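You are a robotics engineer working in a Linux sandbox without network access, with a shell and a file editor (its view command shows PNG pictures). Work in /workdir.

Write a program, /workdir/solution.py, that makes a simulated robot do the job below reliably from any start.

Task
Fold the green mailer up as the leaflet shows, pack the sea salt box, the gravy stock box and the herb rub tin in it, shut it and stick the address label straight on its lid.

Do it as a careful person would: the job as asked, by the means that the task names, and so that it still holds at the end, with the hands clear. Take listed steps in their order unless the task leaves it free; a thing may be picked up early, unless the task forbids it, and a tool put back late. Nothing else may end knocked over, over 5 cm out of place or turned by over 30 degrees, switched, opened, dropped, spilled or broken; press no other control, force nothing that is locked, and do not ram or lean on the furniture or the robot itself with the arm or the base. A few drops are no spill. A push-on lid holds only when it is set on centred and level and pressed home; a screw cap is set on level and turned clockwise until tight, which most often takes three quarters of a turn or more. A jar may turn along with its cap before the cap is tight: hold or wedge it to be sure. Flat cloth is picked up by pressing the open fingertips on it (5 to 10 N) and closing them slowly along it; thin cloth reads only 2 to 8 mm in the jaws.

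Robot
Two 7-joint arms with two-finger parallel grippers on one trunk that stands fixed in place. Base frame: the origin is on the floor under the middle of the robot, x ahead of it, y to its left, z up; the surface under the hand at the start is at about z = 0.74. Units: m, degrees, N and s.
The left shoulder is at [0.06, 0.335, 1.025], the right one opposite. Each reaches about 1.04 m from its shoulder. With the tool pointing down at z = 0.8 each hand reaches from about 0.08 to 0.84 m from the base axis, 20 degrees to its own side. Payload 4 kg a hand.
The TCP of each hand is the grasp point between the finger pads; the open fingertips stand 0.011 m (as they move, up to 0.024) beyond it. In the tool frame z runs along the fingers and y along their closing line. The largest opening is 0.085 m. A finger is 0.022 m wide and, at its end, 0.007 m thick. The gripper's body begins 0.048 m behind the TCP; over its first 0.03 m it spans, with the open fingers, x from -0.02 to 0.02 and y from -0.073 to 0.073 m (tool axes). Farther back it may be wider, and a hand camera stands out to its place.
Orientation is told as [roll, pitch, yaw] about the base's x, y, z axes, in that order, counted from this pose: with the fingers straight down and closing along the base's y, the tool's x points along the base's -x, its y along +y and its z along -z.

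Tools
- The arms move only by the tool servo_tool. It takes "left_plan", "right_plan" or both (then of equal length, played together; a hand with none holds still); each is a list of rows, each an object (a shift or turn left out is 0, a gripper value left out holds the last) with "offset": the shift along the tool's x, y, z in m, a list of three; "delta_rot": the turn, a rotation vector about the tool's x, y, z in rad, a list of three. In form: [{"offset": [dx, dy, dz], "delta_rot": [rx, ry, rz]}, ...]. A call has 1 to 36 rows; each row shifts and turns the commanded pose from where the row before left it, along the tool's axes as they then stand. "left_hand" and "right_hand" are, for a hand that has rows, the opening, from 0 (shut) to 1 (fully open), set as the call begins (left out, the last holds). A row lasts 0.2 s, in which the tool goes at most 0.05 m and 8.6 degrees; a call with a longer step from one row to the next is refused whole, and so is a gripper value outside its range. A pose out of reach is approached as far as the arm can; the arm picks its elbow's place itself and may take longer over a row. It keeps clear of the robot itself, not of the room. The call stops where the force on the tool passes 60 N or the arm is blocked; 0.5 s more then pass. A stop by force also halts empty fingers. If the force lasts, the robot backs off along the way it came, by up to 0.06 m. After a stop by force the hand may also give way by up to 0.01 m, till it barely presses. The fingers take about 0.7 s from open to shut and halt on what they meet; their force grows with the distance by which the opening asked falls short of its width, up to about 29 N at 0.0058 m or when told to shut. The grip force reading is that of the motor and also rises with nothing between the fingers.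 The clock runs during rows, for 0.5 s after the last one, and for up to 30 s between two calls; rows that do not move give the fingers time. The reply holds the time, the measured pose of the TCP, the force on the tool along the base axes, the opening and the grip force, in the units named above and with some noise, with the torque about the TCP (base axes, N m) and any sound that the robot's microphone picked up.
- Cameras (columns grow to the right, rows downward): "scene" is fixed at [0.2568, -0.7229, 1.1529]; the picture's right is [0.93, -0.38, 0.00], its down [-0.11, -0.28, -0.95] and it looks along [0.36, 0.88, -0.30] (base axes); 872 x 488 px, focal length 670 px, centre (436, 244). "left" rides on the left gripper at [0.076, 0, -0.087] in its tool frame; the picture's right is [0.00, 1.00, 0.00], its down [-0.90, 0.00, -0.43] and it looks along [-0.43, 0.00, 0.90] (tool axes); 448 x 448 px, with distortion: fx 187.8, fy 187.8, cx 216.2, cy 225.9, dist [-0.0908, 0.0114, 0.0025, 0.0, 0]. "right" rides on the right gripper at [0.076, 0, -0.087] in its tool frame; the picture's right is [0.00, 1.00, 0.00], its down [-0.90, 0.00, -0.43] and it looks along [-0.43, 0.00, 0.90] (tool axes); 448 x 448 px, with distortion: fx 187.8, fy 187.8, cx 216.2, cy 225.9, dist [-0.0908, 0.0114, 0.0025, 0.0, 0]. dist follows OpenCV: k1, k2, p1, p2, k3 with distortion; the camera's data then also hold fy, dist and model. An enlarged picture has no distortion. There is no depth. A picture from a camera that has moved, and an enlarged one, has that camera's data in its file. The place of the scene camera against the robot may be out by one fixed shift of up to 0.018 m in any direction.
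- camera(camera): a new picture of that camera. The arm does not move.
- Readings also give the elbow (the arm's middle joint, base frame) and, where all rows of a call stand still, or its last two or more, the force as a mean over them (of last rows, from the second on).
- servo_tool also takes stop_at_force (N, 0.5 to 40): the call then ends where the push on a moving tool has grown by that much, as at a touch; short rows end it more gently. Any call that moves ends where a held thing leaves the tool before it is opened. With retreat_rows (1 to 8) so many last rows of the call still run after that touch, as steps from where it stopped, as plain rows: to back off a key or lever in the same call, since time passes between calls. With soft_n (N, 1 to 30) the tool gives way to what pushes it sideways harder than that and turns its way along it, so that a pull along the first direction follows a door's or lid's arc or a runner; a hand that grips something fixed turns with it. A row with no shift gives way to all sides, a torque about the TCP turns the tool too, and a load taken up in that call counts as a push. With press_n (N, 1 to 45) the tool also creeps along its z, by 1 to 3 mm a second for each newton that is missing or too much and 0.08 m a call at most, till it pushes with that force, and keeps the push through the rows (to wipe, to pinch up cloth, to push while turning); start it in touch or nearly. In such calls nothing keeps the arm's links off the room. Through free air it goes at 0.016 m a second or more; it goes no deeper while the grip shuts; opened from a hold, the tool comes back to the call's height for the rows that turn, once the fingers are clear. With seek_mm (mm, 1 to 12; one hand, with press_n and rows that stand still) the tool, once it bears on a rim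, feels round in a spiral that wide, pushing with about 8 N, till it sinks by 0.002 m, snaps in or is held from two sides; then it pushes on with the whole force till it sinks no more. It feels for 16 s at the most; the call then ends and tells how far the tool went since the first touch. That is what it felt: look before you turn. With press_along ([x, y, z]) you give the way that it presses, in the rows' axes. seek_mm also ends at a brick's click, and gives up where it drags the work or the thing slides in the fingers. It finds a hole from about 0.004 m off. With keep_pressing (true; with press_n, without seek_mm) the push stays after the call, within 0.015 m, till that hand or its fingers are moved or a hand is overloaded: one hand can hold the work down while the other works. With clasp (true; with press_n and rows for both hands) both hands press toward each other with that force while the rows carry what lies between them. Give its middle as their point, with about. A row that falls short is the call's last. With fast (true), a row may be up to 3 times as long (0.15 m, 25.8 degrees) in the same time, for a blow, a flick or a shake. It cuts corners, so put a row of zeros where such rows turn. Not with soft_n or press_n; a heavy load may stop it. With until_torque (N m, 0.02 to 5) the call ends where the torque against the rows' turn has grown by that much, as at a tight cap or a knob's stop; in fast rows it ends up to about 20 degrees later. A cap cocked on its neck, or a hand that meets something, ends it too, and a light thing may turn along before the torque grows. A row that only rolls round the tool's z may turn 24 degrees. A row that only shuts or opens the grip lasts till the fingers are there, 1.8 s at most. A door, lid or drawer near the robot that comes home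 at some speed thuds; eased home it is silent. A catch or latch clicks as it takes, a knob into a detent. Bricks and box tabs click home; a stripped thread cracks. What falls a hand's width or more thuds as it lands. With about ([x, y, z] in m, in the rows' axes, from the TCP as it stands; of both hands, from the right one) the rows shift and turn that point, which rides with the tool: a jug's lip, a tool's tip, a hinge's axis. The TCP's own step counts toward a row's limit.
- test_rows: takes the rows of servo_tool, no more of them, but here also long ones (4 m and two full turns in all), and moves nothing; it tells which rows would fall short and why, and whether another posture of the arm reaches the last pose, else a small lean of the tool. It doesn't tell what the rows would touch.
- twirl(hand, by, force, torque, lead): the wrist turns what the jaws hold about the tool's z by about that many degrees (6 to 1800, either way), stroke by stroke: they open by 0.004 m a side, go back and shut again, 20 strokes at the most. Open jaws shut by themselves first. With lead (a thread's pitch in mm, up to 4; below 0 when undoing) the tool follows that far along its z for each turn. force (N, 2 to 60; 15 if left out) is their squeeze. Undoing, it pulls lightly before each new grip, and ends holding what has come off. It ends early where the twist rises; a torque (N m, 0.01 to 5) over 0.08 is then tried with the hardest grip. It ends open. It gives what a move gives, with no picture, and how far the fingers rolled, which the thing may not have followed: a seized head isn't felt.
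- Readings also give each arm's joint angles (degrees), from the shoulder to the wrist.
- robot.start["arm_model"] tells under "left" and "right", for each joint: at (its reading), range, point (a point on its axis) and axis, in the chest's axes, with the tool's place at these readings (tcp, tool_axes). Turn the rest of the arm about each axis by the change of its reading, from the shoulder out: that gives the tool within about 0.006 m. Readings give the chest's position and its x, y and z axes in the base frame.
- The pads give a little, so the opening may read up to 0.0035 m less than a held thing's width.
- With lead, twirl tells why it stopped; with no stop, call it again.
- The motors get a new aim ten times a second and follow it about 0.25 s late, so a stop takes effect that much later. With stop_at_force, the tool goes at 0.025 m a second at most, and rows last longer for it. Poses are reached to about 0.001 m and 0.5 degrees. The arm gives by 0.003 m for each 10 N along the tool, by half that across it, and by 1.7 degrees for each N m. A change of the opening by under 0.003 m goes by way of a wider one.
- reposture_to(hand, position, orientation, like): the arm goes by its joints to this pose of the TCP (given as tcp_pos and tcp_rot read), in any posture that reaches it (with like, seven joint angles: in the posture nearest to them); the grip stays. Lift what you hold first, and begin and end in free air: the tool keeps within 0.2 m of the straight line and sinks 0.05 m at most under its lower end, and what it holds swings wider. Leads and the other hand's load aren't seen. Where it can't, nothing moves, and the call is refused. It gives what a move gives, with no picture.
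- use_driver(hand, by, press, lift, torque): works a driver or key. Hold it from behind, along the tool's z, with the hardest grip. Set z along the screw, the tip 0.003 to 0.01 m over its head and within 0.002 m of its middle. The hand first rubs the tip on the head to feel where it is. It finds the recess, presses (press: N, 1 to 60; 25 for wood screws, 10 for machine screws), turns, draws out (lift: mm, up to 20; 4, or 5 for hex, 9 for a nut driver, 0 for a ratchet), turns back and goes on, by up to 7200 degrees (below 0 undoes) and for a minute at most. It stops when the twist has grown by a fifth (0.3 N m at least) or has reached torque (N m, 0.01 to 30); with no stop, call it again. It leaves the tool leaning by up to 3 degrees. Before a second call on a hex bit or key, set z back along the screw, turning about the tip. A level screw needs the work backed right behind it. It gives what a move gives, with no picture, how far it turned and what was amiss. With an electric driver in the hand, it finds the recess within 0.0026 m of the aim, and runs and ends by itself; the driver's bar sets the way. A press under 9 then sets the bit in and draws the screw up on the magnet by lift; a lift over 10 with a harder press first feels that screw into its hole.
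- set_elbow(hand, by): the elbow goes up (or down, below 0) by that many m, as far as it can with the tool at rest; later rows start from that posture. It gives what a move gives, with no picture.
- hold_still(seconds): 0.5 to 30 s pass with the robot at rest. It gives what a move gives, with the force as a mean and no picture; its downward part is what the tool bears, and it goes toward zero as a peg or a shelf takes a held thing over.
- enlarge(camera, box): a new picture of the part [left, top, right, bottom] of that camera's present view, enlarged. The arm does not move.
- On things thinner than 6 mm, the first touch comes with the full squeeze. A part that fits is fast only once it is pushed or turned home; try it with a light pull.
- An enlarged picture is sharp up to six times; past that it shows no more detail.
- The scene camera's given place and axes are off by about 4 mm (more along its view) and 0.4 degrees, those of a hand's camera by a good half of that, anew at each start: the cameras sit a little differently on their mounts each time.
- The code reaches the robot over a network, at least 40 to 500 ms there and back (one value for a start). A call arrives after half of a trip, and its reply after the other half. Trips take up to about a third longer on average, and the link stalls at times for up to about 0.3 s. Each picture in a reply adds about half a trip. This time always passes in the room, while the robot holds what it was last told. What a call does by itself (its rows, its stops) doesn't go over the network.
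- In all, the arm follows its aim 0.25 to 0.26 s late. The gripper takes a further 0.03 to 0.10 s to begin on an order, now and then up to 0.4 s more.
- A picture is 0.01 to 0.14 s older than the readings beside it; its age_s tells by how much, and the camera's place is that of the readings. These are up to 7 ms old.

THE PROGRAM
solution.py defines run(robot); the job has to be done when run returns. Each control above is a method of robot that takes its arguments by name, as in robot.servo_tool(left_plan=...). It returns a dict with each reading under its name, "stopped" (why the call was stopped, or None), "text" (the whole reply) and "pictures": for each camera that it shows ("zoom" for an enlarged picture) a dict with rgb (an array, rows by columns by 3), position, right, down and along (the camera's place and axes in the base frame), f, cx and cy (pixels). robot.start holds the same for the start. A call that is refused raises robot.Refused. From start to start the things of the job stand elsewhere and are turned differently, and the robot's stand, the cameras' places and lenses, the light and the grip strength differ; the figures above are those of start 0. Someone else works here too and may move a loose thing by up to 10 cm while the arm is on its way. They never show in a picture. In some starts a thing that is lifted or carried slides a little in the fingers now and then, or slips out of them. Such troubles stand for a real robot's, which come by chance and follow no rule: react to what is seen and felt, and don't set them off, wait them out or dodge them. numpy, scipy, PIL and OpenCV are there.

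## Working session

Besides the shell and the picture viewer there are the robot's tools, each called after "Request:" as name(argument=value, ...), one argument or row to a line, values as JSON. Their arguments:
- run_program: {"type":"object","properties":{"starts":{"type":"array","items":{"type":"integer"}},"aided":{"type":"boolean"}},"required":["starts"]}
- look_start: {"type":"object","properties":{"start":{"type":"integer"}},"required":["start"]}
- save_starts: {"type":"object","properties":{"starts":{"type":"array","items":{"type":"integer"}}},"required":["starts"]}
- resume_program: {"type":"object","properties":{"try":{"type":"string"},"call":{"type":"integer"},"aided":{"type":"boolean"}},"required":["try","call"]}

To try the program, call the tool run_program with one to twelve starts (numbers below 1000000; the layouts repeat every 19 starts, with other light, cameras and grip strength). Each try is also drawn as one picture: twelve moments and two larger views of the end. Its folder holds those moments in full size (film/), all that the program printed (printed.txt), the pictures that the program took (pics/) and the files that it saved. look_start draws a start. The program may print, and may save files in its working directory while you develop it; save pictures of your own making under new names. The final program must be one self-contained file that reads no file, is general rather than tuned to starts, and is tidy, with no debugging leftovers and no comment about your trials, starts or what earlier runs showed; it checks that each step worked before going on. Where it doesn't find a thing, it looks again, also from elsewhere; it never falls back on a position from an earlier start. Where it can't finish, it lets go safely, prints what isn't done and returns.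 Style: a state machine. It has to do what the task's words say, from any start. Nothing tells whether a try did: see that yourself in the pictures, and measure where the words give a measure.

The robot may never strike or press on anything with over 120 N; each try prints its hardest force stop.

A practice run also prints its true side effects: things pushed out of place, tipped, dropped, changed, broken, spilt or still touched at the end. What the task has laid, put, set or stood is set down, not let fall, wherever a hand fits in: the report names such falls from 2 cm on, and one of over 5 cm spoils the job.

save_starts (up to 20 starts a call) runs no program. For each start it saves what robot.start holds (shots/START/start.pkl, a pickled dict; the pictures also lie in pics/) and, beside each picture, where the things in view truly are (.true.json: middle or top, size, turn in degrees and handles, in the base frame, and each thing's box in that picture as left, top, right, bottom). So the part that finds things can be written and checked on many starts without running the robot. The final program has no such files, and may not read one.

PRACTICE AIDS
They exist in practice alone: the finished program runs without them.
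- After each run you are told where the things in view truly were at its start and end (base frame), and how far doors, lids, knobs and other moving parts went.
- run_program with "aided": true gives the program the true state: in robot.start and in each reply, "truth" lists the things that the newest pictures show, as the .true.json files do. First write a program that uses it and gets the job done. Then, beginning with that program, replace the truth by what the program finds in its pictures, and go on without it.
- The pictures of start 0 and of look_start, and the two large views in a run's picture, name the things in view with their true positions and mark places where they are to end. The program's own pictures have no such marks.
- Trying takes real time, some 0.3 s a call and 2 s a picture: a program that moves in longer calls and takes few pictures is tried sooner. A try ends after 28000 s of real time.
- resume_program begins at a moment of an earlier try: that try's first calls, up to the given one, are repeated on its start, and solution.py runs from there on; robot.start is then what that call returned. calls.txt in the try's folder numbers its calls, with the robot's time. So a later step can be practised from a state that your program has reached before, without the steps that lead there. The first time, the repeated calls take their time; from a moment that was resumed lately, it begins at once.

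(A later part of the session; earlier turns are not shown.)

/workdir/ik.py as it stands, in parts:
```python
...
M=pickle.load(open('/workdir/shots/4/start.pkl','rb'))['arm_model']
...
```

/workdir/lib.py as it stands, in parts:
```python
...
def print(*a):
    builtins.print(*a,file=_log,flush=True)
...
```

```bash
cd /workdir && for d in runs/064_* runs/065_*; do echo "== $d"; awk '/== lock/{on=1} /== (raise|pack)/{on=0} on' $d/log.txt | grep -E '0\.028|squeezed|rock|heard' | sed 's/^ *//' | tr '\n' ';' | sed 's/#[0-9]* //g; s/>> [0-9]* heard: //g' | cut -c1-520; echo; done
```

```text
== runs/064_start1
0.028 l[-88,-2,29] F[2,0,1] o27;squeezed l[-95,-2,31] F[-2,-1,8] o9;rock0 l[-95,-2,31] F[1,1,7] o9;click, click;rock-9 l[-96,-2,31] F[-4,0,7] o13;0.028 r[89,-4,27] F[-3,-1,2] o26;squeezed r[96,-4,30] F[2,-4,9] o9;rock0 r[96,-3,30] F[-4,0,4] o9;click, click;rock-9 r[96,-3,30] F[2,0,7] o13;

== runs/064_start13
0.028 l[-88,-5,29] F[2,-1,0] o26;squeezed l[-91,-4,29] F[3,-2,5] o20;rock0 l[-91,-4,30] F[-2,0,0] o20;rock-9 l[-90,-3,31] F[-6,1,7] o23;rock10 l[-90,-3,30] F[1,1,3] o14;click, click;rock-10 l[-95,-4,29] F[-6,0,5] o14;0.028 r[88,-4,27] F[-1,0,1] o26;squeezed r[91,-4,29] F[-1,-1,5] o18;rock0 r[92,-4,29] F[1,0,4] o16;click, click;rock-9 r[95,-2,27] F[7,1,5] o14;

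== runs/064_start17

== runs/064_start18
0.028 l[-87,-3,29] F[2,0,0] o26;squeezed l[-92,-3,31] F[-2,-1,6] o16;rock0 l[-95,-3,31] F[-6,-2,8] o9;click, click;rock-9 l[-96,-2,31] F[-4,0,6] o14;0.028 r[89,-5,28] F[-3,-1,3] o26;squeezed r[96,-5,29] F[2,-1,7] o9;rock0 r[96,-5,29] F[-1,-1,8] o9;click, click;rock-9 r[97,-4,28] F[2,0,6] o14;

== runs/064_start5
0.028 l[-87,-2,29] F[1,0,1] o26;squeezed l[-95,-2,29] F[-2,1,6] o9;rock0 l[-95,-2,29] F[-1,-4,2] o9;click, click;rock-9 l[-96,-2,29] F[-4,0,2] o14;0.028 r[87,-2,30] F[-2,-1,1] o26;squeezed r[90,-3,30] F[-3,1,2] o20;rock0 r[90,-3,30] F[1,-1,2] o20;rock-9 r[90,-2,32] F[7,-1,7] o23;rock10 r[91,-2,31] F[3,2,3] o14;click, click;rock-10 r[95,-2,29] F[8,0,5] o15;

== runs/064_start9
0.028 l[-89,-3,31] F[2,1,1] o27;squeezed l[-91,-3,32] F[4,0,5] o20;rock0 l[-91,-3,32] F[0,-2,4] o19;rock-9 l[-91,-2,33] F[-5,-2,8] o20;rock10 l[-92,-1,32] F[3,3,4] o15;click, click;rock-10 l[-95,-1,31] F[-7,2,6] o13;0.028 r[89,-6,27] F[-3,0,1] o27;squeezed r[95,-5,28] F[3,0,6] o9;rock0 r[95,-6,28] F[-2,1,5] o9;click, click;rock-9 r[96,-4,28] F[3,0,4] o13;

== runs/065_start0
0.028 l[-88,-4,29] F[2,0,2] o26;squeezed l[-89,-4,30] F[5,0,5] o19;rock0 l[-90,-4,30] F[1,-1,4] o19;rock-9 l[-91,-3,31] F[-2,-2,6] o19;rock10 l[-91,-3,30] F[5,2,2] o16;click, click;rock-10 l[-95,-3,29] F[-5,1,5] o14;0.028 r[88,-3,27] F[0,1,1] o26;squeezed r[91,-3,28] F[-1,0,4] o20;rock0 r[91,-3,28] F[2,-1,6] o20;rock-9 r[92,-1,28] F[7,-1,8] o24;rock10 r[93,-1,30] F[3,3,5] o14;click, click;rock-10 r[97,0,27] F[7,0,6] o16;

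== runs/065_start10
0.028 l[-88,-3,30] F[2,0,1] o26;squeezed l[-92,-3,32] F[2,-1,8] o16;rock0 l[-94,-3,32] F[-4,-2,8] o9;click, click;rock-9 l[-95,-2,32] F[-3,-1,6] o13;0.028 r[88,-5,25] F[-2,0,1] o26;squeezed r[96,-5,27] F[2,-2,6] o9;rock0 r[96,-5,27] F[-1,-1,4] o9;click, click;rock-9 r[97,-3,27] F[3,0,5] o13;

== runs/065_start11
0.028 l[-88,-4,29] F[3,1,2] o26;squeezed l[-95,-4,31] F[-4,-2,8] o9;rock0 l[-95,-4,31] F[2,1,5] o9;click, click;rock-9 l[-97,-3,31] F[-3,1,4] o13;0.028 r[88,-4,29] F[1,2,4] o26;squeezed r[91,-4,30] F[1,0,5] o21;rock0 r[91,-4,30] F[4,-2,3] o21;rock-9 r[91,-2,30] F[10,0,7] o24;rock10 r[93,-2,30] F[6,2,1] o14;click, click;rock-10 r[97,-3,28] F[9,0,4] o15;

== runs/065_start17
0.028 l[-90,-3,30] F[2,0,0] o27;squeezed l[-95,-3,32] F[-1,-1,6] o9;rock0 l[-95,-3,32] F[2,0,5] o9;click, click;rock-9 l[-96,-3,32] F[-4,0,6] o13;0.028 r[88,-4,27] F[-2,1,1] o26;squeezed r[95,-4,29] F[3,-4,7] o9;rock0 r[95,-4,29] F[-1,0,6] o9;click, click;rock-9 r[96,-3,29] F[5,-1,6] o13;

== runs/065_start18
0.028 l[-88,-4,29] F[1,0,2] o26;squeezed l[-95,-4,30] F[-4,-1,7] o9;rock0 l[-95,-4,30] F[3,1,3] o9;click, click;rock-9 l[-96,-4,30] F[-3,-1,5] o13;0.028 r[87,-4,27] F[-2,0,1] o26;squeezed r[92,-4,28] F[2,0,7] o17;rock0 r[95,-4,28] F[7,-2,8] o9;click, click;rock-9 r[97,-3,27] F[4,0,5] o14;

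== runs/065_start2
0.028 l[-89,-5,28] F[2,1,0] o27;squeezed l[-95,-5,30] F[-2,-1,8] o9;rock0 l[-95,-5,30] F[4,-1,4] o9;click, click;rock-9 l[-96,-4,30] F[-4,0,6] o13;0.028 r[88,-3,27] F[-4,0,1] o27;squeezed r[95,-2,29] F[3,-1,8] o9;rock0 r[95,-2,29] F[-1,0,8] o9;click, click;rock-9 r[96,-2,29] F[5,-1,6] o13;

== runs/065_start3
0.028 l[-88,-4,29] F[2,0,2] o26;squeezed l[-91,-4,30] F[3,-1,2] o19;rock0 l[-91,-4,30] F[0,0,2] o19;click, click;0.028 l[-89,-6,25] F[0,0,0] o26;squeezed l[-95,-5,25] F[-2,0,0] o10;rock0 l[-95,-5,25] F[3,-1,1] o10;rock-9 l[-96,-4,26] F[-1,-1,2] o11;rock10 l[-97,-6,25] F[4,1,-5] o13;

== runs/065_start4
0.028 l[-86,-5,28] F[1,0,1] o26;squeezed l[-91,-4,30] F[-1,-2,6] o16;rock0 l[-93,-4,30] F[-4,-3,6] o9;click, click;rock-9 l[-94,-3,30] F[-4,-1,6] o13;0.028 r[89,-3,30] F[-1,0,3] o26;squeezed r[90,-3,31] F[-3,-2,6] o20;rock0 r[91,-3,31] F[2,-1,5] o20;rock-9 r[90,-2,33] F[8,-2,10] o23;rock10 r[92,-1,33] F[3,2,6] o14;click, click;rock-10 r[96,-1,32] F[9,-2,9] o15;

== runs/065_start6
0.028 l[-89,-3,27] F[0,-1,2] o27;squeezed l[-90,-3,28] F[3,0,3] o21;0.028 l[-90,-4,27] F[0,-1,0] o26;click, click;squeezed l[-94,-4,27] F[0,1,0] o10;rock0 l[-94,-4,27] F[4,0,0] o10;0.028 r[88,-4,29] F[0,0,2] o26;squeezed r[91,-5,29] F[-2,-1,4] o22;0.028 r[94,-2,33] F[10,1,4] o60;squeezed r[95,-2,32] F[4,2,4] o59;

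== runs/065_start7

== runs/065_start8
0.028 l[-89,-5,29] F[2,0,1] o26;squeezed l[-92,-5,30] F[2,-1,7] o17;rock0 l[-93,-5,31] F[0,-1,5] o15;click, click;rock-9 l[-95,-3,31] F[-3,0,4] o14;0.028 r[88,-4,31] F[-2,0,1] o27;squeezed r[90,-4,31] F[-1,-1,5] o19;rock0 r[91,-4,31] F[2,0,4] o18;rock-9 r[91,-3,32] F[6,0,8] o20;rock10 r[92,-3,32] F[-1,1,3] o14;click, click;rock-10 r[95,-2,30] F[7,0,7] o15;

== runs/065_start9
0.028 l[-88,-5,30] F[1,-1,0] o26;squeezed l[-91,-5,31] F[3,-1,3] o20;rock0 l[-91,-5,31] F[-3,-1,4] o19;rock-9 l[-91,-3,33] F[-5,-2,7] o20;rock10 l[-91,-3,32] F[3,1,3] o15;click, click;rock-10 l[-95,-3,31] F[-6,0,6] o13;0.028 r[87,-3,31] F[1,0,3] o27;squeezed r[91,-3,31] F[2,0,7] o20;rock0 r[90,-3,31] F[5,1,4] o20;rock-9 r[91,-1,32] F[10,-1,9] o23;rock10 r[91,-1,33] F[1,3,4] o14;click, click;rock-10 r[95,-2,31] F[9,1,6] o15;
```

```bash
cd /workdir && cat ik.py | head -70; cat dry.py | head -80
```

```text
import numpy as np,pickle
from scipy.spatial.transform import Rotation as Ro
M=pickle.load(open('/workdir/shots/4/start.pkl','rb'))['arm_model']
C=np.array([0,0,1.025])
def rod(a,t):
    K=np.array([[0,-a[2],a[1]],[a[2],0,-a[0]],[-a[1],a[0],0]]);return np.eye(3)+np.sin(t)*K+(1-np.cos(t))*K@K
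def fk(h,q):
    m=M[h];R=np.eye(3);p=np.zeros(3);A=[];P=[]
    for i in range(7):
        a=np.array(m['axis'][i]);a/=np.linalg.norm(a);c=np.array(m['point'][i])
        A.append(R@a);P.append(R@c+p+C)
        r=rod(a,np.radians(q[i]-m['at'][i]));p=p+R@(c-r@c);R=R@r
    return R@np.array(m['tcp'])+p+C,R@np.array(m['tool_axes']).T,np.array(A),np.array(P)
def ik(h,q,place,axes,it=12):
    q=np.array(q,float);lim=np.array(M[h]['range'])
    for k in range(it):
        p,R,A,P=fk(h,q);e=np.r_[place-p,.3*Ro.from_matrix(axes@R.T).as_rotvec()]
        J=np.vstack([np.cross(A,p-P).T,.3*A.T]);Ji=J.T@np.linalg.inv(J@J.T+1e-4*np.eye(6))
        g=np.zeros(7);g[:3]=np.cross(A[:3],P[3]-P[:3])[:,2]
        dq=Ji@e+(np.eye(7)-Ji@J)@g*(.5 if k<it-3 else 0)
        q=np.clip(q+np.degrees(dq)*min(1,.3/max(np.abs(dq).max(),1e-9)),lim[:,0],lim[:,1])
    p,R,_,_=fk(h,q);return q,np.linalg.norm(place-p),np.degrees(Ro.from_matrix(axes@R.T).magnitude())
"""kinematic dry run: finds crashes and reach problems"""
import sys,os,glob,json,pickle
os.makedirs('/tmp/dry',exist_ok=True);os.chdir('/tmp/dry')
exec(open('/workdir/vlib.py').read())
src=open('/workdir/solution.py').read().replace('raise Trouble(','TR(').replace('push() > 1.5','True')
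def TR(m): pass
exec(src)
st=int(sys.argv[1]);D=load(f'062_start{st}')
class Fake:
    Refused=KeyError
    def __init__(s):
        s.start=pickle.load(open(f'/workdir/shots/{st}/start.pkl','rb'));s.r={k:v for k,v in s.start.items() if k!='pictures'};s.r.update(stopped=None,text='');s.pics=[d for d in D if d[0]];s.k=0
    def camera(s,camera):
        c=[d for d in s.pics if d[1]==camera];d=c[0]
        if len(c)>1: s.pics.remove(d)
        return dict(s.r,pictures={camera:d[2]},truth=list(d[4].values()))
    def enlarge(s,**k): return s.r
    def reposture_to(s,hand,position,orientation,like=0): s.r[hand+'_tcp_pos']=position;s.r[hand+'_tcp_rot']=orientation;return dict(s.r)
    def servo_tool(s,**k):
        for h in HANDS:
            p=vec(*s.r[h+'_tcp_pos']);A=Rotation.from_euler('xyz',s.r[h+'_tcp_rot'],degrees=True).as_matrix()@FINGERS_DOWN
            for row in k.get(h+'_plan',[]): p=p+A@row['offset'];A=A@Rotation.from_rotvec(row['delta_rot']).as_matrix()
            s.r[h+'_tcp_pos']=p;s.r[h+'_tcp_rot']=Rotation.from_matrix(A@FINGERS_DOWN).as_euler('xyz',degrees=True)
            if h+'_hand' in k: s.r[h+'_opening']=k[h+'_hand']*.085
        s.r['clock']+=.7+.2*len(k.get('left_plan') or k['right_plan']);return dict(s.r)
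import warnings;warnings.simplefilter('ignore')
class X(Dev):
    def label_at(s,f,*a): return state_of(f,(0,0))
    def locate(s,views=None,held=False):
        if not hasattr(s,'once'): s.once=1;s.expect({'back':(0,3)});b=s.box;Dev.locate(s);s.box=b
        s.unfolded={};return 0
    def feel_table(s): Dev.feel_table(s);s.z=.74
    def find_all(s,v,first): return Dev.find_all(s,v,first) if first else True
    def find_good(s,g,*a): return s.places.get(g.name) or Dev.find_good(s,g,*a)
    def find_label(s,*a): return s.label or Dev.find_label(s,*a)
    def pick(s,*a):
        g=Dev.pick(s,*a);s.arms.load=None;return g
j=X(Spy(Fake()));j.run();j.let_go()
print(''.join(l for l in open('log.txt') if l.startswith(('==','  plan'))).replace('\n',' ')[:1500],j.slant,j.box.origin)
```

```bash
cd /workdir && cat runs/065_start7/log.txt | cut -c1-260; cat runs/065_start7/joints.txt | cut -c1-100
```

```text
== find the things #0 t0 real0
  loc #18 s0.85 n1 e[-1,1],0.1 moved[-1,0]
== slide the blank to the table's edge #18 t25 real33
  plan z0.7398 at [536,72] 154.1 goal [433,60] 33
  saw herb  #22 ('[597,281,740]', 0, 'box', '[37,-214]') ('e', '[-1,1]', np.float64(-58.0)) False
  saw herb  #26 ('[597,280,740]', 0, 'box', '[36,-214]') ('e', '[-1,0]', np.float64(-58.0)) False
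   gripped #29 l[39,-213,8] F[0,0,0] o52
   down #32 l[59,-255,9] F[0,-1,-1] o52
  loc #39 s0.79 n1 e[0,1],0.0 moved[-1,0]
   clasped #41 l[161,91,1] F[3,0,1] o0 r[-161,91,1] F[-3,-1,0] o0
   slid #42 l[161,91,0] F[4,0,3] o0 r[-160,89,1] F[-3,-1,0] o0
   >> 44 left hand out of reach, approached as far as the arm can: row 6 (row 6: joint 6, 7 at its end (1 is at the shoulder); short by 0.037 m and 0.0 degrees)
TROUBLE the left hand could not reach its aim
   at #45 l[170,88,218] F[-1,1,0] o0 [89,72,119,91,-69,117,-175] r[-170,89,252] F[0,-1,0] o0 [25,52,-17,35,14,78,154] box[0,0,2] y-360 t0 
   >> 52 left hand out of reach, approached as far as the arm can: row 2 (row 2: joint 6, 7 at its end (1 is at the shoulder); short by 0.014 m and 0.0 degrees)
== slide the blank to the table's edge #52 t68 real108
   >> 53 left hand out of reach, approached as far as the arm can: row 2 (row 2: joint 6, 7 at its end (1 is at the shoulder); short by 0.016 m and 0.0 degrees)
TROUBLE the left hand could not reach its aim
   at #54 l[171,85,244] F[0,0,0] o15 [89,68,120,89,-66,117,-176] r[-150,-19,184] F[0,0,0] o15 [30,59,-29,36,27,72,103] box[0,0,2] y-360 t0 
   >> 61 left hand out of reach, approached as far as the arm can: row 1 (row 1: joint 6, 7 at its end (1 is at the shoulder); short by 0.008 m and 0.0 degrees)
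1 repos [24,23,38,80,-14,82,-76] 1.41 [10,23,-31,82,12,78,139] 1.41 find the things
2 repos [24,23,39,80,-14,82,-76] 1.41 [35,33,5,60,-3,88,60] 1.38 find the things
3 servo [24,23,39,80,-14,82,-76] 1.41 [35,33,5,60,-3,88,60] 1.38 find the things
7 servo [20,19,17,82,-6,80,-2] 1.43 [39,24,26,76,-10,82,-13] 1.41 find the things
10 servo [20,19,17,82,-6,80,-2] 1.43 [25,21,28,88,-10,73,4] 1.42 find the things
11 servo [20,19,17,82,-6,80,-2] 1.43 [26,21,28,88,-10,73,4] 1.42 find the things
12 servo [50,50,28,84,-27,52,-104] 1.29 [26,21,28,88,-10,73,4] 1.42 find the things
13 servo [50,52,27,85,-28,50,-103] 1.28 [26,21,28,88,-10,73,4] 1.42 find the things
14 servo [50,52,27,85,-28,50,-103] 1.28 [26,21,28,88,-10,73,4] 1.42 find the things
15 servo [50,50,28,84,-27,52,-104] 1.29 [26,21,28,88,-10,73,4] 1.42 find the things
19 servo [52,43,30,80,-23,63,-107] 1.33 [26,21,28,88,-10,73,4] 1.42 slide the blank to the table's e
20 servo [21,42,30,82,-22,61,-78] 1.33 [26,21,28,88,-10,73,4] 1.42 slide the blank to the table's ed
23 servo [22,42,30,82,-22,61,-78] 1.33 [26,21,28,88,-10,73,4] 1.42 slide the blank to the table's ed
24 servo [21,48,27,86,-25,52,-76] 1.31 [26,21,28,88,-10,73,4] 1.42 slide the blank to the table's ed
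27 servo [20,49,26,87,-26,50,-75] 1.30 [26,21,28,88,-10,73,4] 1.42 slide the blank to the table's ed
28 servo [20,50,26,88,-27,48,-74] 1.29 [26,21,28,88,-10,73,4] 1.42 slide the blank to the table's ed
29 servo [20,50,26,88,-27,48,-74] 1.29 [26,21,28,88,-10,73,4] 1.42 slide the blank to the table's ed
30 servo [21,48,27,87,-26,51,-75] 1.31 [26,21,28,88,-10,73,4] 1.42 slide the blank to the table's ed
31 servo [20,49,34,88,-32,53,-95] 1.30 [26,21,28,88,-10,73,4] 1.42 slide the blank to the table's ed
32 servo [19,52,33,89,-34,50,-94] 1.28 [26,21,28,88,-10,73,4] 1.42 slide the blank to the table's ed
33 servo [19,52,33,89,-34,50,-94] 1.28 [26,21,28,88,-10,73,4] 1.42 slide the blank to the table's ed
34 servo [19,49,34,86,-32,54,-96] 1.30 [26,21,28,88,-10,73,4] 1.42 slide the blank to the table's ed
35 servo [21,42,38,81,-27,66,-100] 1.34 [26,21,28,88,-10,73,4] 1.42 slide the blank to the table's e
36 servo [74,38,45,118,-42,41,-155] 1.35 [19,59,-9,58,9,64,127] 1.24 slide the blank to the table's 
40 servo [70,42,40,119,-47,37,-151] 1.33 [19,61,-9,58,9,61,127] 1.23 slide the blank to the table's 
41 servo [70,44,40,117,-47,38,-151] 1.33 [19,60,-9,61,9,59,126] 1.23 slide the blank to the table's 
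42 servo [91,76,85,104,-77,82,-175] 1.13 [26,74,-15,31,15,74,154] 1.15 slide the blank to the table'
43 servo [93,78,95,105,-77,92,-176] 1.11 [26,70,-15,31,15,74,154] 1.17 slide the blank to the table'
44 servo [89,72,119,91,-69,117,-175] 1.15 [25,52,-17,35,14,78,154] 1.29 slide the blank to the table
47 servo [89,72,119,91,-69,117,-175] 1.15 [25,52,-17,35,14,78,154] 1.29 slide the blank to the table
48 servo [89,72,119,91,-69,117,-175] 1.15 [24,46,-18,35,14,82,154] 1.32 slide the blank to the table
49 servo [89,72,119,91,-69,117,-175] 1.15 [24,46,-18,35,14,82,154] 1.32 slide the blank to the table
50 servo [89,72,119,91,-69,117,-175] 1.15 [31,65,-28,34,27,72,104] 1.21 slide the blank to the table
51 servo [89,72,119,91,-69,117,-175] 1.15 [31,65,-28,34,27,72,104] 1.21 slide the blank to the table
52 servo [89,70,120,90,-68,118,-176] 1.16 [31,65,-28,34,27,72,104] 1.21 slide the blank to the table
53 servo [89,68,120,89,-66,117,-176] 1.18 [30,59,-29,36,27,72,103] 1.25 slide the blank to the table
56 servo [89,68,120,89,-66,117,-176] 1.18 [30,59,-29,36,27,72,103] 1.25 slide the blank to the table
57 servo [89,68,120,90,-66,117,-176] 1.18 [28,54,-36,36,31,76,102] 1.27 slide the blank to the table
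58 servo [89,68,120,89,-66,117,-176] 1.18 [28,54,-36,36,31,76,102] 1.27 slide the blank to the table
59 servo [89,68,120,89,-66,117,-176] 1.18 [31,70,-32,34,31,74,102] 1.17 slide the blank to the table
60 servo [89,68,120,89,-66,117,-176] 1.18 [31,70,-32,34,31,74,102] 1.17 slide the blank to the table
61 servo [89,67,120,89,-66,118,-175] 1.18 [31,70,-32,34,31,74,102] 1.17 slide the blank to the table
```

```bash
cd /workdir && cat > jstat.py <<'E'
import sys,glob,json,re,collections,numpy as np
from ik import M,fk
print(M['left']['range'],M['right']['range'])
S=collections.OrderedDict()
for f in sorted(sum((glob.glob(f'runs/{p}/joints.txt') for p in sys.argv[1:]),[])):
    for l in open(f):
        p=l.split();tag=' '.join(p[6:]);S.setdefault(tag,[]).append(json.loads(p[2])+[float(p[3])*100]+json.loads(p[4])+[float(p[5])*100])
for t,v in S.items():
    v=np.array(v).astype(int);r=lambda k:f'{v[:,k].min():4d}..{v[:,k].max():<4d}'
    print(f'{t[:22]:22s} L J4 {v[:,3].max()} J5{r(4)} J6{r(5)} J7{r(6)} e{v[:,7].min()} | R J4 {v[:,11].max()} J5{r(12)} J6{r(13)} J7{r(14)} e{v[:,15].min()}')
E
python3 jstat.py '064_*' '065_*'; grep -B3 -A6 TROUBLE runs/065_start17/log.txt | cut -c1-250
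```

```text
[[-175.0, 175.0], [-126.0, 126.0], [-175.0, 175.0], [2.0, 145.0], [-175.0, 175.0], [-117.0, 117.0], [-175.0, 175.0]] [[-175.0, 175.0], [-126.0, 126.0], [-175.0, 175.0], [2.0, 145.0], [-175.0, 175.0], [-117.0, 117.0], [-175.0, 175.0]]
find the things        L J4 104 J5 -33..-5   J6  38..91   J7-158..14   e121 | R J4 97 J5 -16..25   J6  71..91   J7 -14..145  e136
slide the blank to the L J4 132 J5 -77..-5   J6  19..118  J7-176..14   e111 | R J4 111 J5 -16..31   J6  30..91   J7 -33..154  e113
crease the back wall   L J4 136 J5 -78..-5   J6  17..91   J7-109..14   e133 | R J4 119 J5 -39..6    J6  32..91   J7 -44..119  e113
crease the front wall  L J4 135 J5 -70..-54  J6  20..45   J7 -71..-29  e132 | R J4 145 J5 -32..126  J6 -31..66   J7 -31..152  e121
stand the front wall u L J4 131 J5 -73..-44  J6  35..57   J7 -83..-10  e130 | R J4 145 J5 -25..159  J6 -55..82   J7 -10..158  e122
stand the back wall up L J4 131 J5 -72..-54  J6  35..57   J7 -35..-10  e130 | R J4 115 J5 -63..159  J6 -85..85   J7-176..157  e118
fold the right ears in L J4 131 J5 -72..-54  J6  35..57   J7 -35..-10  e130 | R J4 143 J5  -4..159  J6 -69..82   J7   7..166  e97
fold the left ears in  L J4 145 J5-119..-26  J6  42..94   J7-167..-47  e117 | R J4 130 J5 -20..175  J6 -80..80   J7-143..151  e104
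raise the left side    L J4 133 J5-149..-8   J6 -65..107  J7-111..65   e119 | R J4 117 J5 -21..10   J6  32..50   J7-143..-116 e132
lock the left side     L J4 131 J5-166..-8   J6 -88..89   J7-176..-10  e120 | R J4 119 J5 -34..70   J6  32..103  J7-162..138  e117
raise the right side   L J4 132 J5 -46..-12  J6  25..61   J7-154..-94  e132 | R J4 130 J5 -77..56   J6  13..98   J7-143..146  e119
lock the right side    L J4 133 J5 -45..-17  J6  24..61   J7-156..-81  e132 | R J4 127 J5   9..67   J6   8..74   J7  90..175  e111
pack the sea salt box  L J4 133 J5 -87..-13  J6  23..117  J7-176..26   e102 | R J4 122 J5  17..55   J6  41..75   J7 100..147  e129
pack the herb rub tin  L J4 138 J5 -89..-33  J6  33..97   J7-175..-12  e105 | R J4 122 J5  17..55   J6  41..68   J7 100..147  e129
pack the gravy stock b L J4 139 J5 -80..-19  J6  35..96   J7-175..12   e110 | R J4 122 J5  14..55   J6  41..74   J7  86..149  e130
fold the lid's flaps   L J4 130 J5 -96..-13  J6  42..110  J7-156..118  e114 | R J4 129 J5-118..63   J6  16..98   J7  31..155  e117
shut the lid           L J4 128 J5 -52..-19  J6  27..80   J7 113..142  e104 | R J4 130 J5-100..18   J6  27..106  J7-160..143  e112
bring the mailer withi L J4 123 J5 -46..10   J6  33..90   J7-132..118  e126 | R J4 115 J5 -15..23   J6  37..94   J7-126..65   e128
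peel the label         L J4 123 J5 -34..9    J6  41..92   J7-159..-9   e125 | R J4 117 J5 -66..27   J6  19..118  J7 -42..155  e92
lay the label on the l L J4 118 J5 -51..-4   J6  28..72   J7-144..35   e124 | R J4 144 J5-173..16   J6-117..108  J7  -1..131  e97
press the label down   L J4 121 J5 -14..14   J6  35..100  J7 -52..1    e126 | R J4 144 J5-173..19   J6-117..83   J7 -38..125  e107
  loc #236 s0.75 n1 e[0,0],0.0 moved[0,-1]
   down #239 l[-15,5,12] F[-1,0,3] o46
   >> 243 left hand out of reach, approached as far as the arm can: row 1 (row 1: joint 7 at its end (1 is at the shoulder); short by 0.005 m and 0.0 degrees)
TROUBLE the left hand could not reach its aim
   at #244 l[22,4,41] F[-1,0,0] o0 [80,90,108,85,-87,108,-176] r[243,-15,107] F[0,-1,0] o34 [-35,49,-76,112,54,65,118] box[0,0,1] y-0 t0 B=86 F=90 L=-4 lbe~90 lfe~90 rbe=90 rfe~90 lo=90 lt=82 li=97 ro=90 rt=83 ri=97
  loc #256 s0.65 n1 e[0,0],0.6 moved[0,0]
== pack the sea salt box #256 t463 real1089
  loc #260 s0.77 n1 e[0,0],0.2 moved[0,0]
   area 32 #260
== pack the herb rub tin #261 t470 real1098
```

```bash
cd /workdir && for s in 10 9 0 8; do echo "=== $s"; grep -B9 -A5 TROUBLE runs/065_start$s/log.txt | cut -c1-250; done
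```

```text
=== 10
  saw addre #381 ('[499,-380,815]', -67, 'box', '[399,103]') ('e', '[0,-1]', np.float64(-0.0)) False
  loc #386 s0.60 n8 e[1,-2],-0.4 moved[-1,1] rt81/87 ri98/93
   clasped #388 l[-110,-1,49] F[-4,-1,1] o0 r[111,-1,50] F[6,0,1] o0
   slid #389 l[-110,-1,49] F[-4,-1,2] o0 r[111,-1,50] F[5,-1,1] o0
  loc #395 s0.77 n1 e[0,-1],0.0 moved[0,-1] rt81/86 ri98/93
  saw addre #395 ('[499,-380,815]', -67, 'box', '[426,63]') ('e', '[0,-1]', np.float64(0.0)) False
== peel the label #395 t724 real1483
  saw addre #400 ('[499,-379,816]', -67, 'box', '[425,63]') ('e', '[0,0]', np.float64(0.0)) False
   >> 401 right hand out of reach, approached as far as the arm can: row 12 (row 12: joint 6 at its end (1 is at the shoulder); short by 0.008 m and 7.0 degrees)
TROUBLE the right hand could not reach its aim
   at #402 l[219,24,208] F[-1,0,0] o85 [37,36,-6,81,-27,46,-115] r[534,9,137] F[0,0,1] o16 [-62,87,-51,47,-6,117,34] box[-1,0,1] y-0 t0 B~91 F=89 L=91 T~88 lbe~90 lfe~90 rbe~90 rfe~90 lo=90 lt=82 li~97 ro=90 rt=86 ri=93 lw~89 rw~89
   >> 405 right hand out of reach, approached as far as the arm can: row 1 (row 1: joint 6 at its end (1 is at the shoulder); short by 0.007 m and 1.0 degrees)
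== peel the label #405 t738 real1498
   >> 406 right hand out of reach, approached as far as the arm can: row 2 (row 2: joint 6 at its end (1 is at the shoulder); short by 0.021 m and 1.0 degrees)
TROUBLE the right hand could not reach its aim
   at #407 l[219,24,213] F[1,0,0] o85 [38,36,-5,81,-27,46,-116] r[543,12,180] F[0,1,0] o34 [-65,86,-62,48,-2,118,26] box[-1,0,1] y-0 t0 B=91 F=89 L=91 T=88 lbe~90 lfe~90 rbe~90 rfe~90 lo=90 lt=82 li=97 ro=90 rt=86 ri=93 lw~89 rw~89
   >> 410 right hand out of reach, approached as far as the arm can: row 1 (row 1: joint 6 at its end (1 is at the shoulder); short by 0.009 m and 1.0 degrees)
=== 9
  loc #310 s0.75 n1 e[0,2],-0.6 moved[3,0]
   down #313 l[1,-11,16] F[0,-1,1] o40
  loc #320 s0.77 n1 e[0,2],-0.5 moved[2,0]
   area 31 #320
== fold the lid's flaps #321 t601 real1266
   rim held #324 l[-280,-30,134] F[1,1,0] o85 r[89,-31,77] F[2,-3,13] o0
  loc #327 s0.71 n1 e[0,1],-0.3 moved[2,0]
   tuck taken #332 l[-62,79,221] F[0,0,0] o3 r[87,-31,76] F[-2,-1,9] o0
   rolled #333 l[-62,33,175] F[1,-1,4] o3 r[87,-31,76] F[-1,-1,9] o0
TROUBLE it found no way there; nothing moved
   at #339 l[-62,36,207] F[-1,0,8] o3 [-27,60,-19,111,-71,78,40] r[223,29,310] F[0,0,0] o0 [-44,52,-102,87,36,82,131] box[2,0,1] y0 t0 B=87 F=90 L=3 T=56 lbe=90 lfe~90 rbe~90 rfe~90 lo=90 lt=80 li=100 ro~90 rt~81 ri~98
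  loc #347 s0.73 n1 e[0,2],-0.2 moved[2,0] L1/-1 T58/59 lw-2/-1 rw0/-0
== fold the lid's flaps #347 t649 real1337
   rim held #350 l[-280,-18,149] F[0,0,1] o18 r[89,-29,77] F[2,0,13] o0
  loc #353 s0.66 n1 e[0,0],-0.2 moved[1,0]
=== 0
== find the things #0 t0 real0
TROUBLE not all things are to be seen
   at #16 l[-90,-41,304] F[-1,0,1] o85 [59,12,50,95,-10,77,-158] r[403,-120,302] F[0,0,0] o85 [2,8,-3,97,0,75,145] box[0,0,1] y-0 t0 
== find the things #17 t24 real40
  loc #37 s0.84 n1 e[0,0],0.1 moved[0,0]
== slide the blank to the table's edge #37 t56 real86
  plan z0.7398 at [474,119] -80.8 goal [450,60] 10
--
   opened #376 l[-92,-32,87] F[0,1,16] o0 r[0,-39,92] F[0,-1,4] o76
   lid 184 #377 r[0,-42,73] F[1,0,4] o76
  loc #384 s0.73 n1 e[-1,0],0.4 moved[1,-1] B90/? L87/? T88/? lw90/? rw90/89
== bring the mailer within reach of the label #384 t667 real1461
  loc #389 s0.77 n1 e[-1,0],0.2 moved[1,1]
  saw addre #389 ('[693,-251,816]', -96, 'box', '[314,232]') ('e', '[0,-1]', np.float64(0.2)) False
== peel the label #389 t673 real1470
  saw addre #394 ('[693,-251,816]', -96, 'box', '[314,232]') ('e', '[0,-1]', np.float64(0.3)) False
   label 0.50 [-1,0,0] -0.1 #397
TROUBLE the label has moved
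   at #398 l[107,195,205] F[-1,0,1] o85 [18,51,-6,52,-25,68,-103] r[332,168,75] F[0,0,0] o16 [-40,82,-21,75,-62,81,60] box[0,1,1] y-0 t0 B=91 F~89 L=91 T~88 lbe~90 lfe~90 rbe=90 rfe=90 lo~90 lt=82 li~98 ro=90 rt=83 ri=96 lw~89 rw=89
  loc #410 s0.60 n1 e[-1,0],0.1 moved[0,1]
== peel the label #410 t702 real1519
  saw addre #415 ('[693,-251,815]', -96, 'box', '[314,231]') ('e', '[0,-1]', np.float64(0.3)) False
   label 0.50 [-1,0,0] 0.1 #418
   pinched #420 l[107,195,207] F[-1,0,-1] o85 r[336,191,76] F[0,0,3] o0
   lifted #421 l[107,195,207] F[0,0,0] o85 r[337,190,85] F[0,1,0] o0
   peeled #422 l[107,195,207] F[0,0,0] o85 r[335,171,176] F[1,0,0] o0
   label 0.03 [-3,-3,0] 0.3 #424
== lay the label on the lid #424 t722 real1550
  loc #429 s0.66 n1 e[0,0],0.3 moved[0,1]
  hanging 432 [1,4,-1] [ 3.7 25.6  7.3] s0.48 ('[-2,3,-2]', -1, 29)
TROUBLE the label is not seen hanging from the hand
   at #433 l[-97,4,197] F[0,0,0] o85 [8,21,-7,103,-15,54,-97] r[52,-34,118] F[0,1,0] o0 [-20,58,-36,131,-108,40,106] box[0,0,1] y-0 t0 B=91 F=89 L=91 T~88 lbe~90 lfe~90 rbe~90 rfe~90 lo=90 lt=82 li=98 ro=90 rt=83 ri=96 lw=89 rw=89
  loc #445 s0.55 n8 e[-1,0],0.1 moved[0,0]
== lay the label on the lid #445 t749 real1598
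  loc #450 s0.68 n1 e[0,0],0.2 moved[0,1]
  hanging 453 [-4,-6,-8] [13.2 23.4 12.3] s0.89 ('[-8,-6,-2]', 14, 25)
=== 8
   pushed 0.0040 #66 l[-39,-28,6] F[-3,-2,22] o42 r[115,244,1] F[1,4,2] o24
   pushed 0.0061 #67 l[-39,-28,6] F[-2,-3,22] o42 r[116,243,1] F[0,6,2] o24
   pushed 0.0070 #68 l[-39,-28,6] F[-2,-2,22] o42 r[116,243,1] F[1,7,1] o24
   handed #69 l[-39,-28,6] F[-3,-2,22] o42 r[114,234,12] F[0,0,-1] o24
   pushed 0.0040 #71 l[-39,-28,6] F[-2,-3,22] o42 r[115,244,1] F[1,4,2] o24
   pushed 0.0069 #72 l[-39,-28,6] F[-3,-3,22] o42 r[116,242,1] F[2,7,1] o24
   pushed 0.0077 #73 l[-39,-28,6] F[-1,-2,22] o42 r[116,242,1] F[1,7,2] o24
   pushed 0.0087 #74 l[-39,-29,6] F[-2,-3,23] o42 r[117,241,2] F[3,9,1] o24
   handed #75 l[-39,-29,6] F[-3,-3,22] o42 r[113,233,12] F[0,0,0] o24
TROUBLE the card's edge could not be caught
   at #77 l[-39,-29,6] F[-2,-3,21] o42 [18,39,16,122,-62,34,-39] r[119,255,5] F[0,-1,0] o24 [34,73,27,32,-26,73,-31] box[1,-2,1] y-1 t0 
  loc #89 s0.87 n1 e[0,0],-0.2 moved[1,-2] B0/? L-0/? T1/? rw1/?
== crease the back wall #89 t131 real292
  loc #96 s0.84 n1 e[0,0],-0.2 moved[0,0]
   pushed 0.0040 #99 l[-38,-26,6] F[-2,-2,18] o41 r[115,244,1] F[1,5,1] o23
```

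```bash
cd /workdir && sed -n '/== crease the back/,/== crease the front/p' runs/065_start8/log.txt | cut -c1-200; sed -n '/== pack the sea/,/== bring/p' runs/065_start8/log.txt | cut -c1-200; ls runs/065_start8/pics | tail -30 | tr '\n' ' '
```

```text
== crease the back wall #51 t67 real123
  loc #59 s0.75 n1 e[0,0],-0.1 moved[1,0]
   pushed 0.0040 #62 l[-39,-28,6] F[-3,-2,22] o42 r[116,244,1] F[1,4,3] o24
   pushed 0.0051 #63 l[-39,-28,6] F[-3,-2,21] o42 r[116,243,1] F[0,5,2] o24
   handed #64 l[-39,-28,6] F[-3,-3,21] o42 r[114,236,13] F[0,1,-1] o24
   pushed 0.0040 #66 l[-39,-28,6] F[-3,-2,22] o42 r[115,244,1] F[1,4,2] o24
   pushed 0.0061 #67 l[-39,-28,6] F[-2,-3,22] o42 r[116,243,1] F[0,6,2] o24
   pushed 0.0070 #68 l[-39,-28,6] F[-2,-2,22] o42 r[116,243,1] F[1,7,1] o24
   handed #69 l[-39,-28,6] F[-3,-2,22] o42 r[114,234,12] F[0,0,-1] o24
   pushed 0.0040 #71 l[-39,-28,6] F[-2,-3,22] o42 r[115,244,1] F[1,4,2] o24
   pushed 0.0069 #72 l[-39,-28,6] F[-3,-3,22] o42 r[116,242,1] F[2,7,1] o24
   pushed 0.0077 #73 l[-39,-28,6] F[-1,-2,22] o42 r[116,242,1] F[1,7,2] o24
   pushed 0.0087 #74 l[-39,-29,6] F[-2,-3,23] o42 r[117,241,2] F[3,9,1] o24
   handed #75 l[-39,-29,6] F[-3,-3,22] o42 r[113,233,12] F[0,0,0] o24
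TROUBLE the card's edge could not be caught
   at #77 l[-39,-29,6] F[-2,-3,21] o42 [18,39,16,122,-62,34,-39] r[119,255,5] F[0,-1,0] o24 [34,73,27,32,-26,73,-31] box[1,-2,1] y-1 t0 
  loc #89 s0.87 n1 e[0,0],-0.2 moved[1,-2] B0/? L-0/? T1/? rw1/?
== crease the back wall #89 t131 real292
  loc #96 s0.84 n1 e[0,0],-0.2 moved[0,0]
   pushed 0.0040 #99 l[-38,-26,6] F[-2,-2,18] o41 r[115,244,1] F[1,5,1] o23
   handed #100 l[-38,-26,6] F[-1,-3,20] o41 r[116,240,14] F[1,4,0] o23
   raised #101 l[-38,-26,6] F[-2,-2,20] o41 r[108,51,160] F[-1,1,-1] o23
  loc #105 s0.77 n1 e[1,-1],-0.5 moved[0,-1] B35/36 L2/0 T0/0 rw-10/1!
== crease the front wall #105 t159 real369
== pack the sea salt box #273 t485 real1171
  saw sea s #280 ('[472,484,740]', 120, 'box', '[-353,12]') ('e', '[1,0]', np.float64(-0.3)) False
  saw sea s #284 ('[472,484,740]', 120, 'box', '[-352,12]') ('e', '[1,0]', np.float64(-0.2)) False
   gripped #287 l[-353,12,7] F[-1,-1,0] o46
  loc #292 s0.62 n1 e[1,-1],-0.3 moved[-1,-2]
   down #295 l[-16,3,10] F[-1,0,1] o46
   pushed #300 l[-22,3,18] F[1,0,1] o0
  loc #306 s0.65 n1 e[1,1],-0.2 moved[-1,-1]
   area 37 #306
== pack the herb rub tin #307 t528 real1218
  saw herb  #312 ('[749,398,740]', 0, 'box', '[-266,290]') ('e', '[1,-1]', np.float64(60.0)) False
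  saw herb  #316 ('[749,398,740]', 0, 'box', '[-266,290]') ('e', '[1,-1]', np.float64(60.0)) False
   gripped #319 l[-266,291,8] F[0,1,1] o52
  loc #324 s0.61 n7 e[1,-1],-0.3 moved[1,-1]
   down #327 l[15,21,11] F[0,-1,0] o52
   pushed #332 l[17,22,18] F[1,1,-1] o0
  loc #338 s0.65 n1 e[1,1],-0.2 moved[-1,-1]
   area 30 #338
== pack the gravy stock box #339 t566 real1261
  saw gravy #344 ('[642,391,740]', 119, 'box', '[-259,183]') ('e', '[1,-1]', np.float64(-0.0)) False
  saw gravy #348 ('[642,391,740]', 119, 'box', '[-259,183]') ('e', '[1,-1]', np.float64(-0.1)) False
   gripped #351 l[-273,176,7] F[0,0,1] o40
  loc #356 s0.61 n1 e[1,0],-0.2 moved[1,-1]
   down #360 l[1,-12,16] F[-1,1,0] o40
  loc #367 s0.63 n1 e[1,1],-0.2 moved[0,-1]
   area 34 #367
== fold the lid's flaps #368 t595 real1296
   rim held #372 l[-282,-31,134] F[-1,0,0] o85 r[88,-29,76] F[2,-3,14] o0
  loc #375 s0.62 n1 e[1,0],-0.1 moved[1,-1] T-5/1 rt81/89 ri98/91
   tuck taken #380 l[-61,70,222] F[1,1,2] o3 r[88,-29,76] F[2,-4,14] o0
   rolled #381 l[-61,33,175] F[0,-1,4] o3 r[87,-29,76] F[2,-3,14] o0
   borne #387 l[-62,37,208] F[0,0,9] o3 r[200,30,310] F[0,0,0] o0
   wing pushed #389 l[-62,38,208] F[0,2,10] o3 r[39,41,136] F[1,-1,1] o0
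   wing folded #390 l[-62,37,208] F[0,1,10] o3 r[208,15,137] F[0,0,0] o0
   tuck taken #393 l[-62,37,208] F[-1,0,11] o3 r[61,37,208] F[0,0,3] o3
   swapped #396 l[-181,34,203] F[1,0,-1] o22 r[61,37,208] F[1,1,8] o3
   wing pushed #398 l[-40,42,136] F[0,-1,0] o0 r[60,37,208] F[0,2,8] o3
   wing folded #399 l[-210,18,137] F[0,0,0] o0 r[60,36,208] F[0,-1,8] o3
  loc #402 s0.62 n1 e[1,-1],-0.1 moved[-1,-2] L-3/-2 T58/59 lw89/92 rw87/87 rt81/90 ri98/89
== shut the lid #402 t665 real1408
   rim held #405 l[-91,-31,87] F[-1,2,14] o0 r[60,37,208] F[0,1,8] o3
   lid 145 #406 l[-91,-31,87] F[-2,3,15] o0 r[60,-64,127] F[2,-5,5] o3
   let go #409 l[-91,-31,87] F[-2,2,15] o0 r[181,-26,172] F[0,0,-1] o22
   astride #413 l[-91,-31,87] F[-2,2,14] o0 r[1,-22,135] F[-1,-1,3] o79
   tucked #416 l[-91,-31,87] F[0,1,15] o0 r[1,-9,128] F[0,-2,4] o48
   lid 165 #417 l[-91,-31,87] F[-2,2,15] o0 r[1,-26,90] F[2,-3,5] o48
   opened #418 l[-91,-31,87] F[-1,2,14] o0 r[1,-40,93] F[1,0,2] o76
   lid 184 #419 r[1,-43,73] F[0,-2,3] o76
  loc #426 s0.74 n1 e[1,-1],0.3 moved[-1,-1] B89/? L89/92 T88/? lw90/92 rw90/89 rt81/90 ri98/89
== bring the mailer within reach of the label #426 t717 real1527
492_scene.json 492_scene.png 494_left.json 494_left.png 495_scene.json 495_scene.png 500_left.json 500_left.png 501_scene.json 501_scene.png 504_left.json 504_left.png 505_right.json 505_right.png 506_scene.json 506_scene.png 508_left.json 508_left.png 509_scene.json 509_scene.png 511_left.json 511_left.png 512_scene.json 512_scene.png 543_left.json 543_left.png 544_right.json 544_right.png 545_scene.json 545_scene.png 
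```

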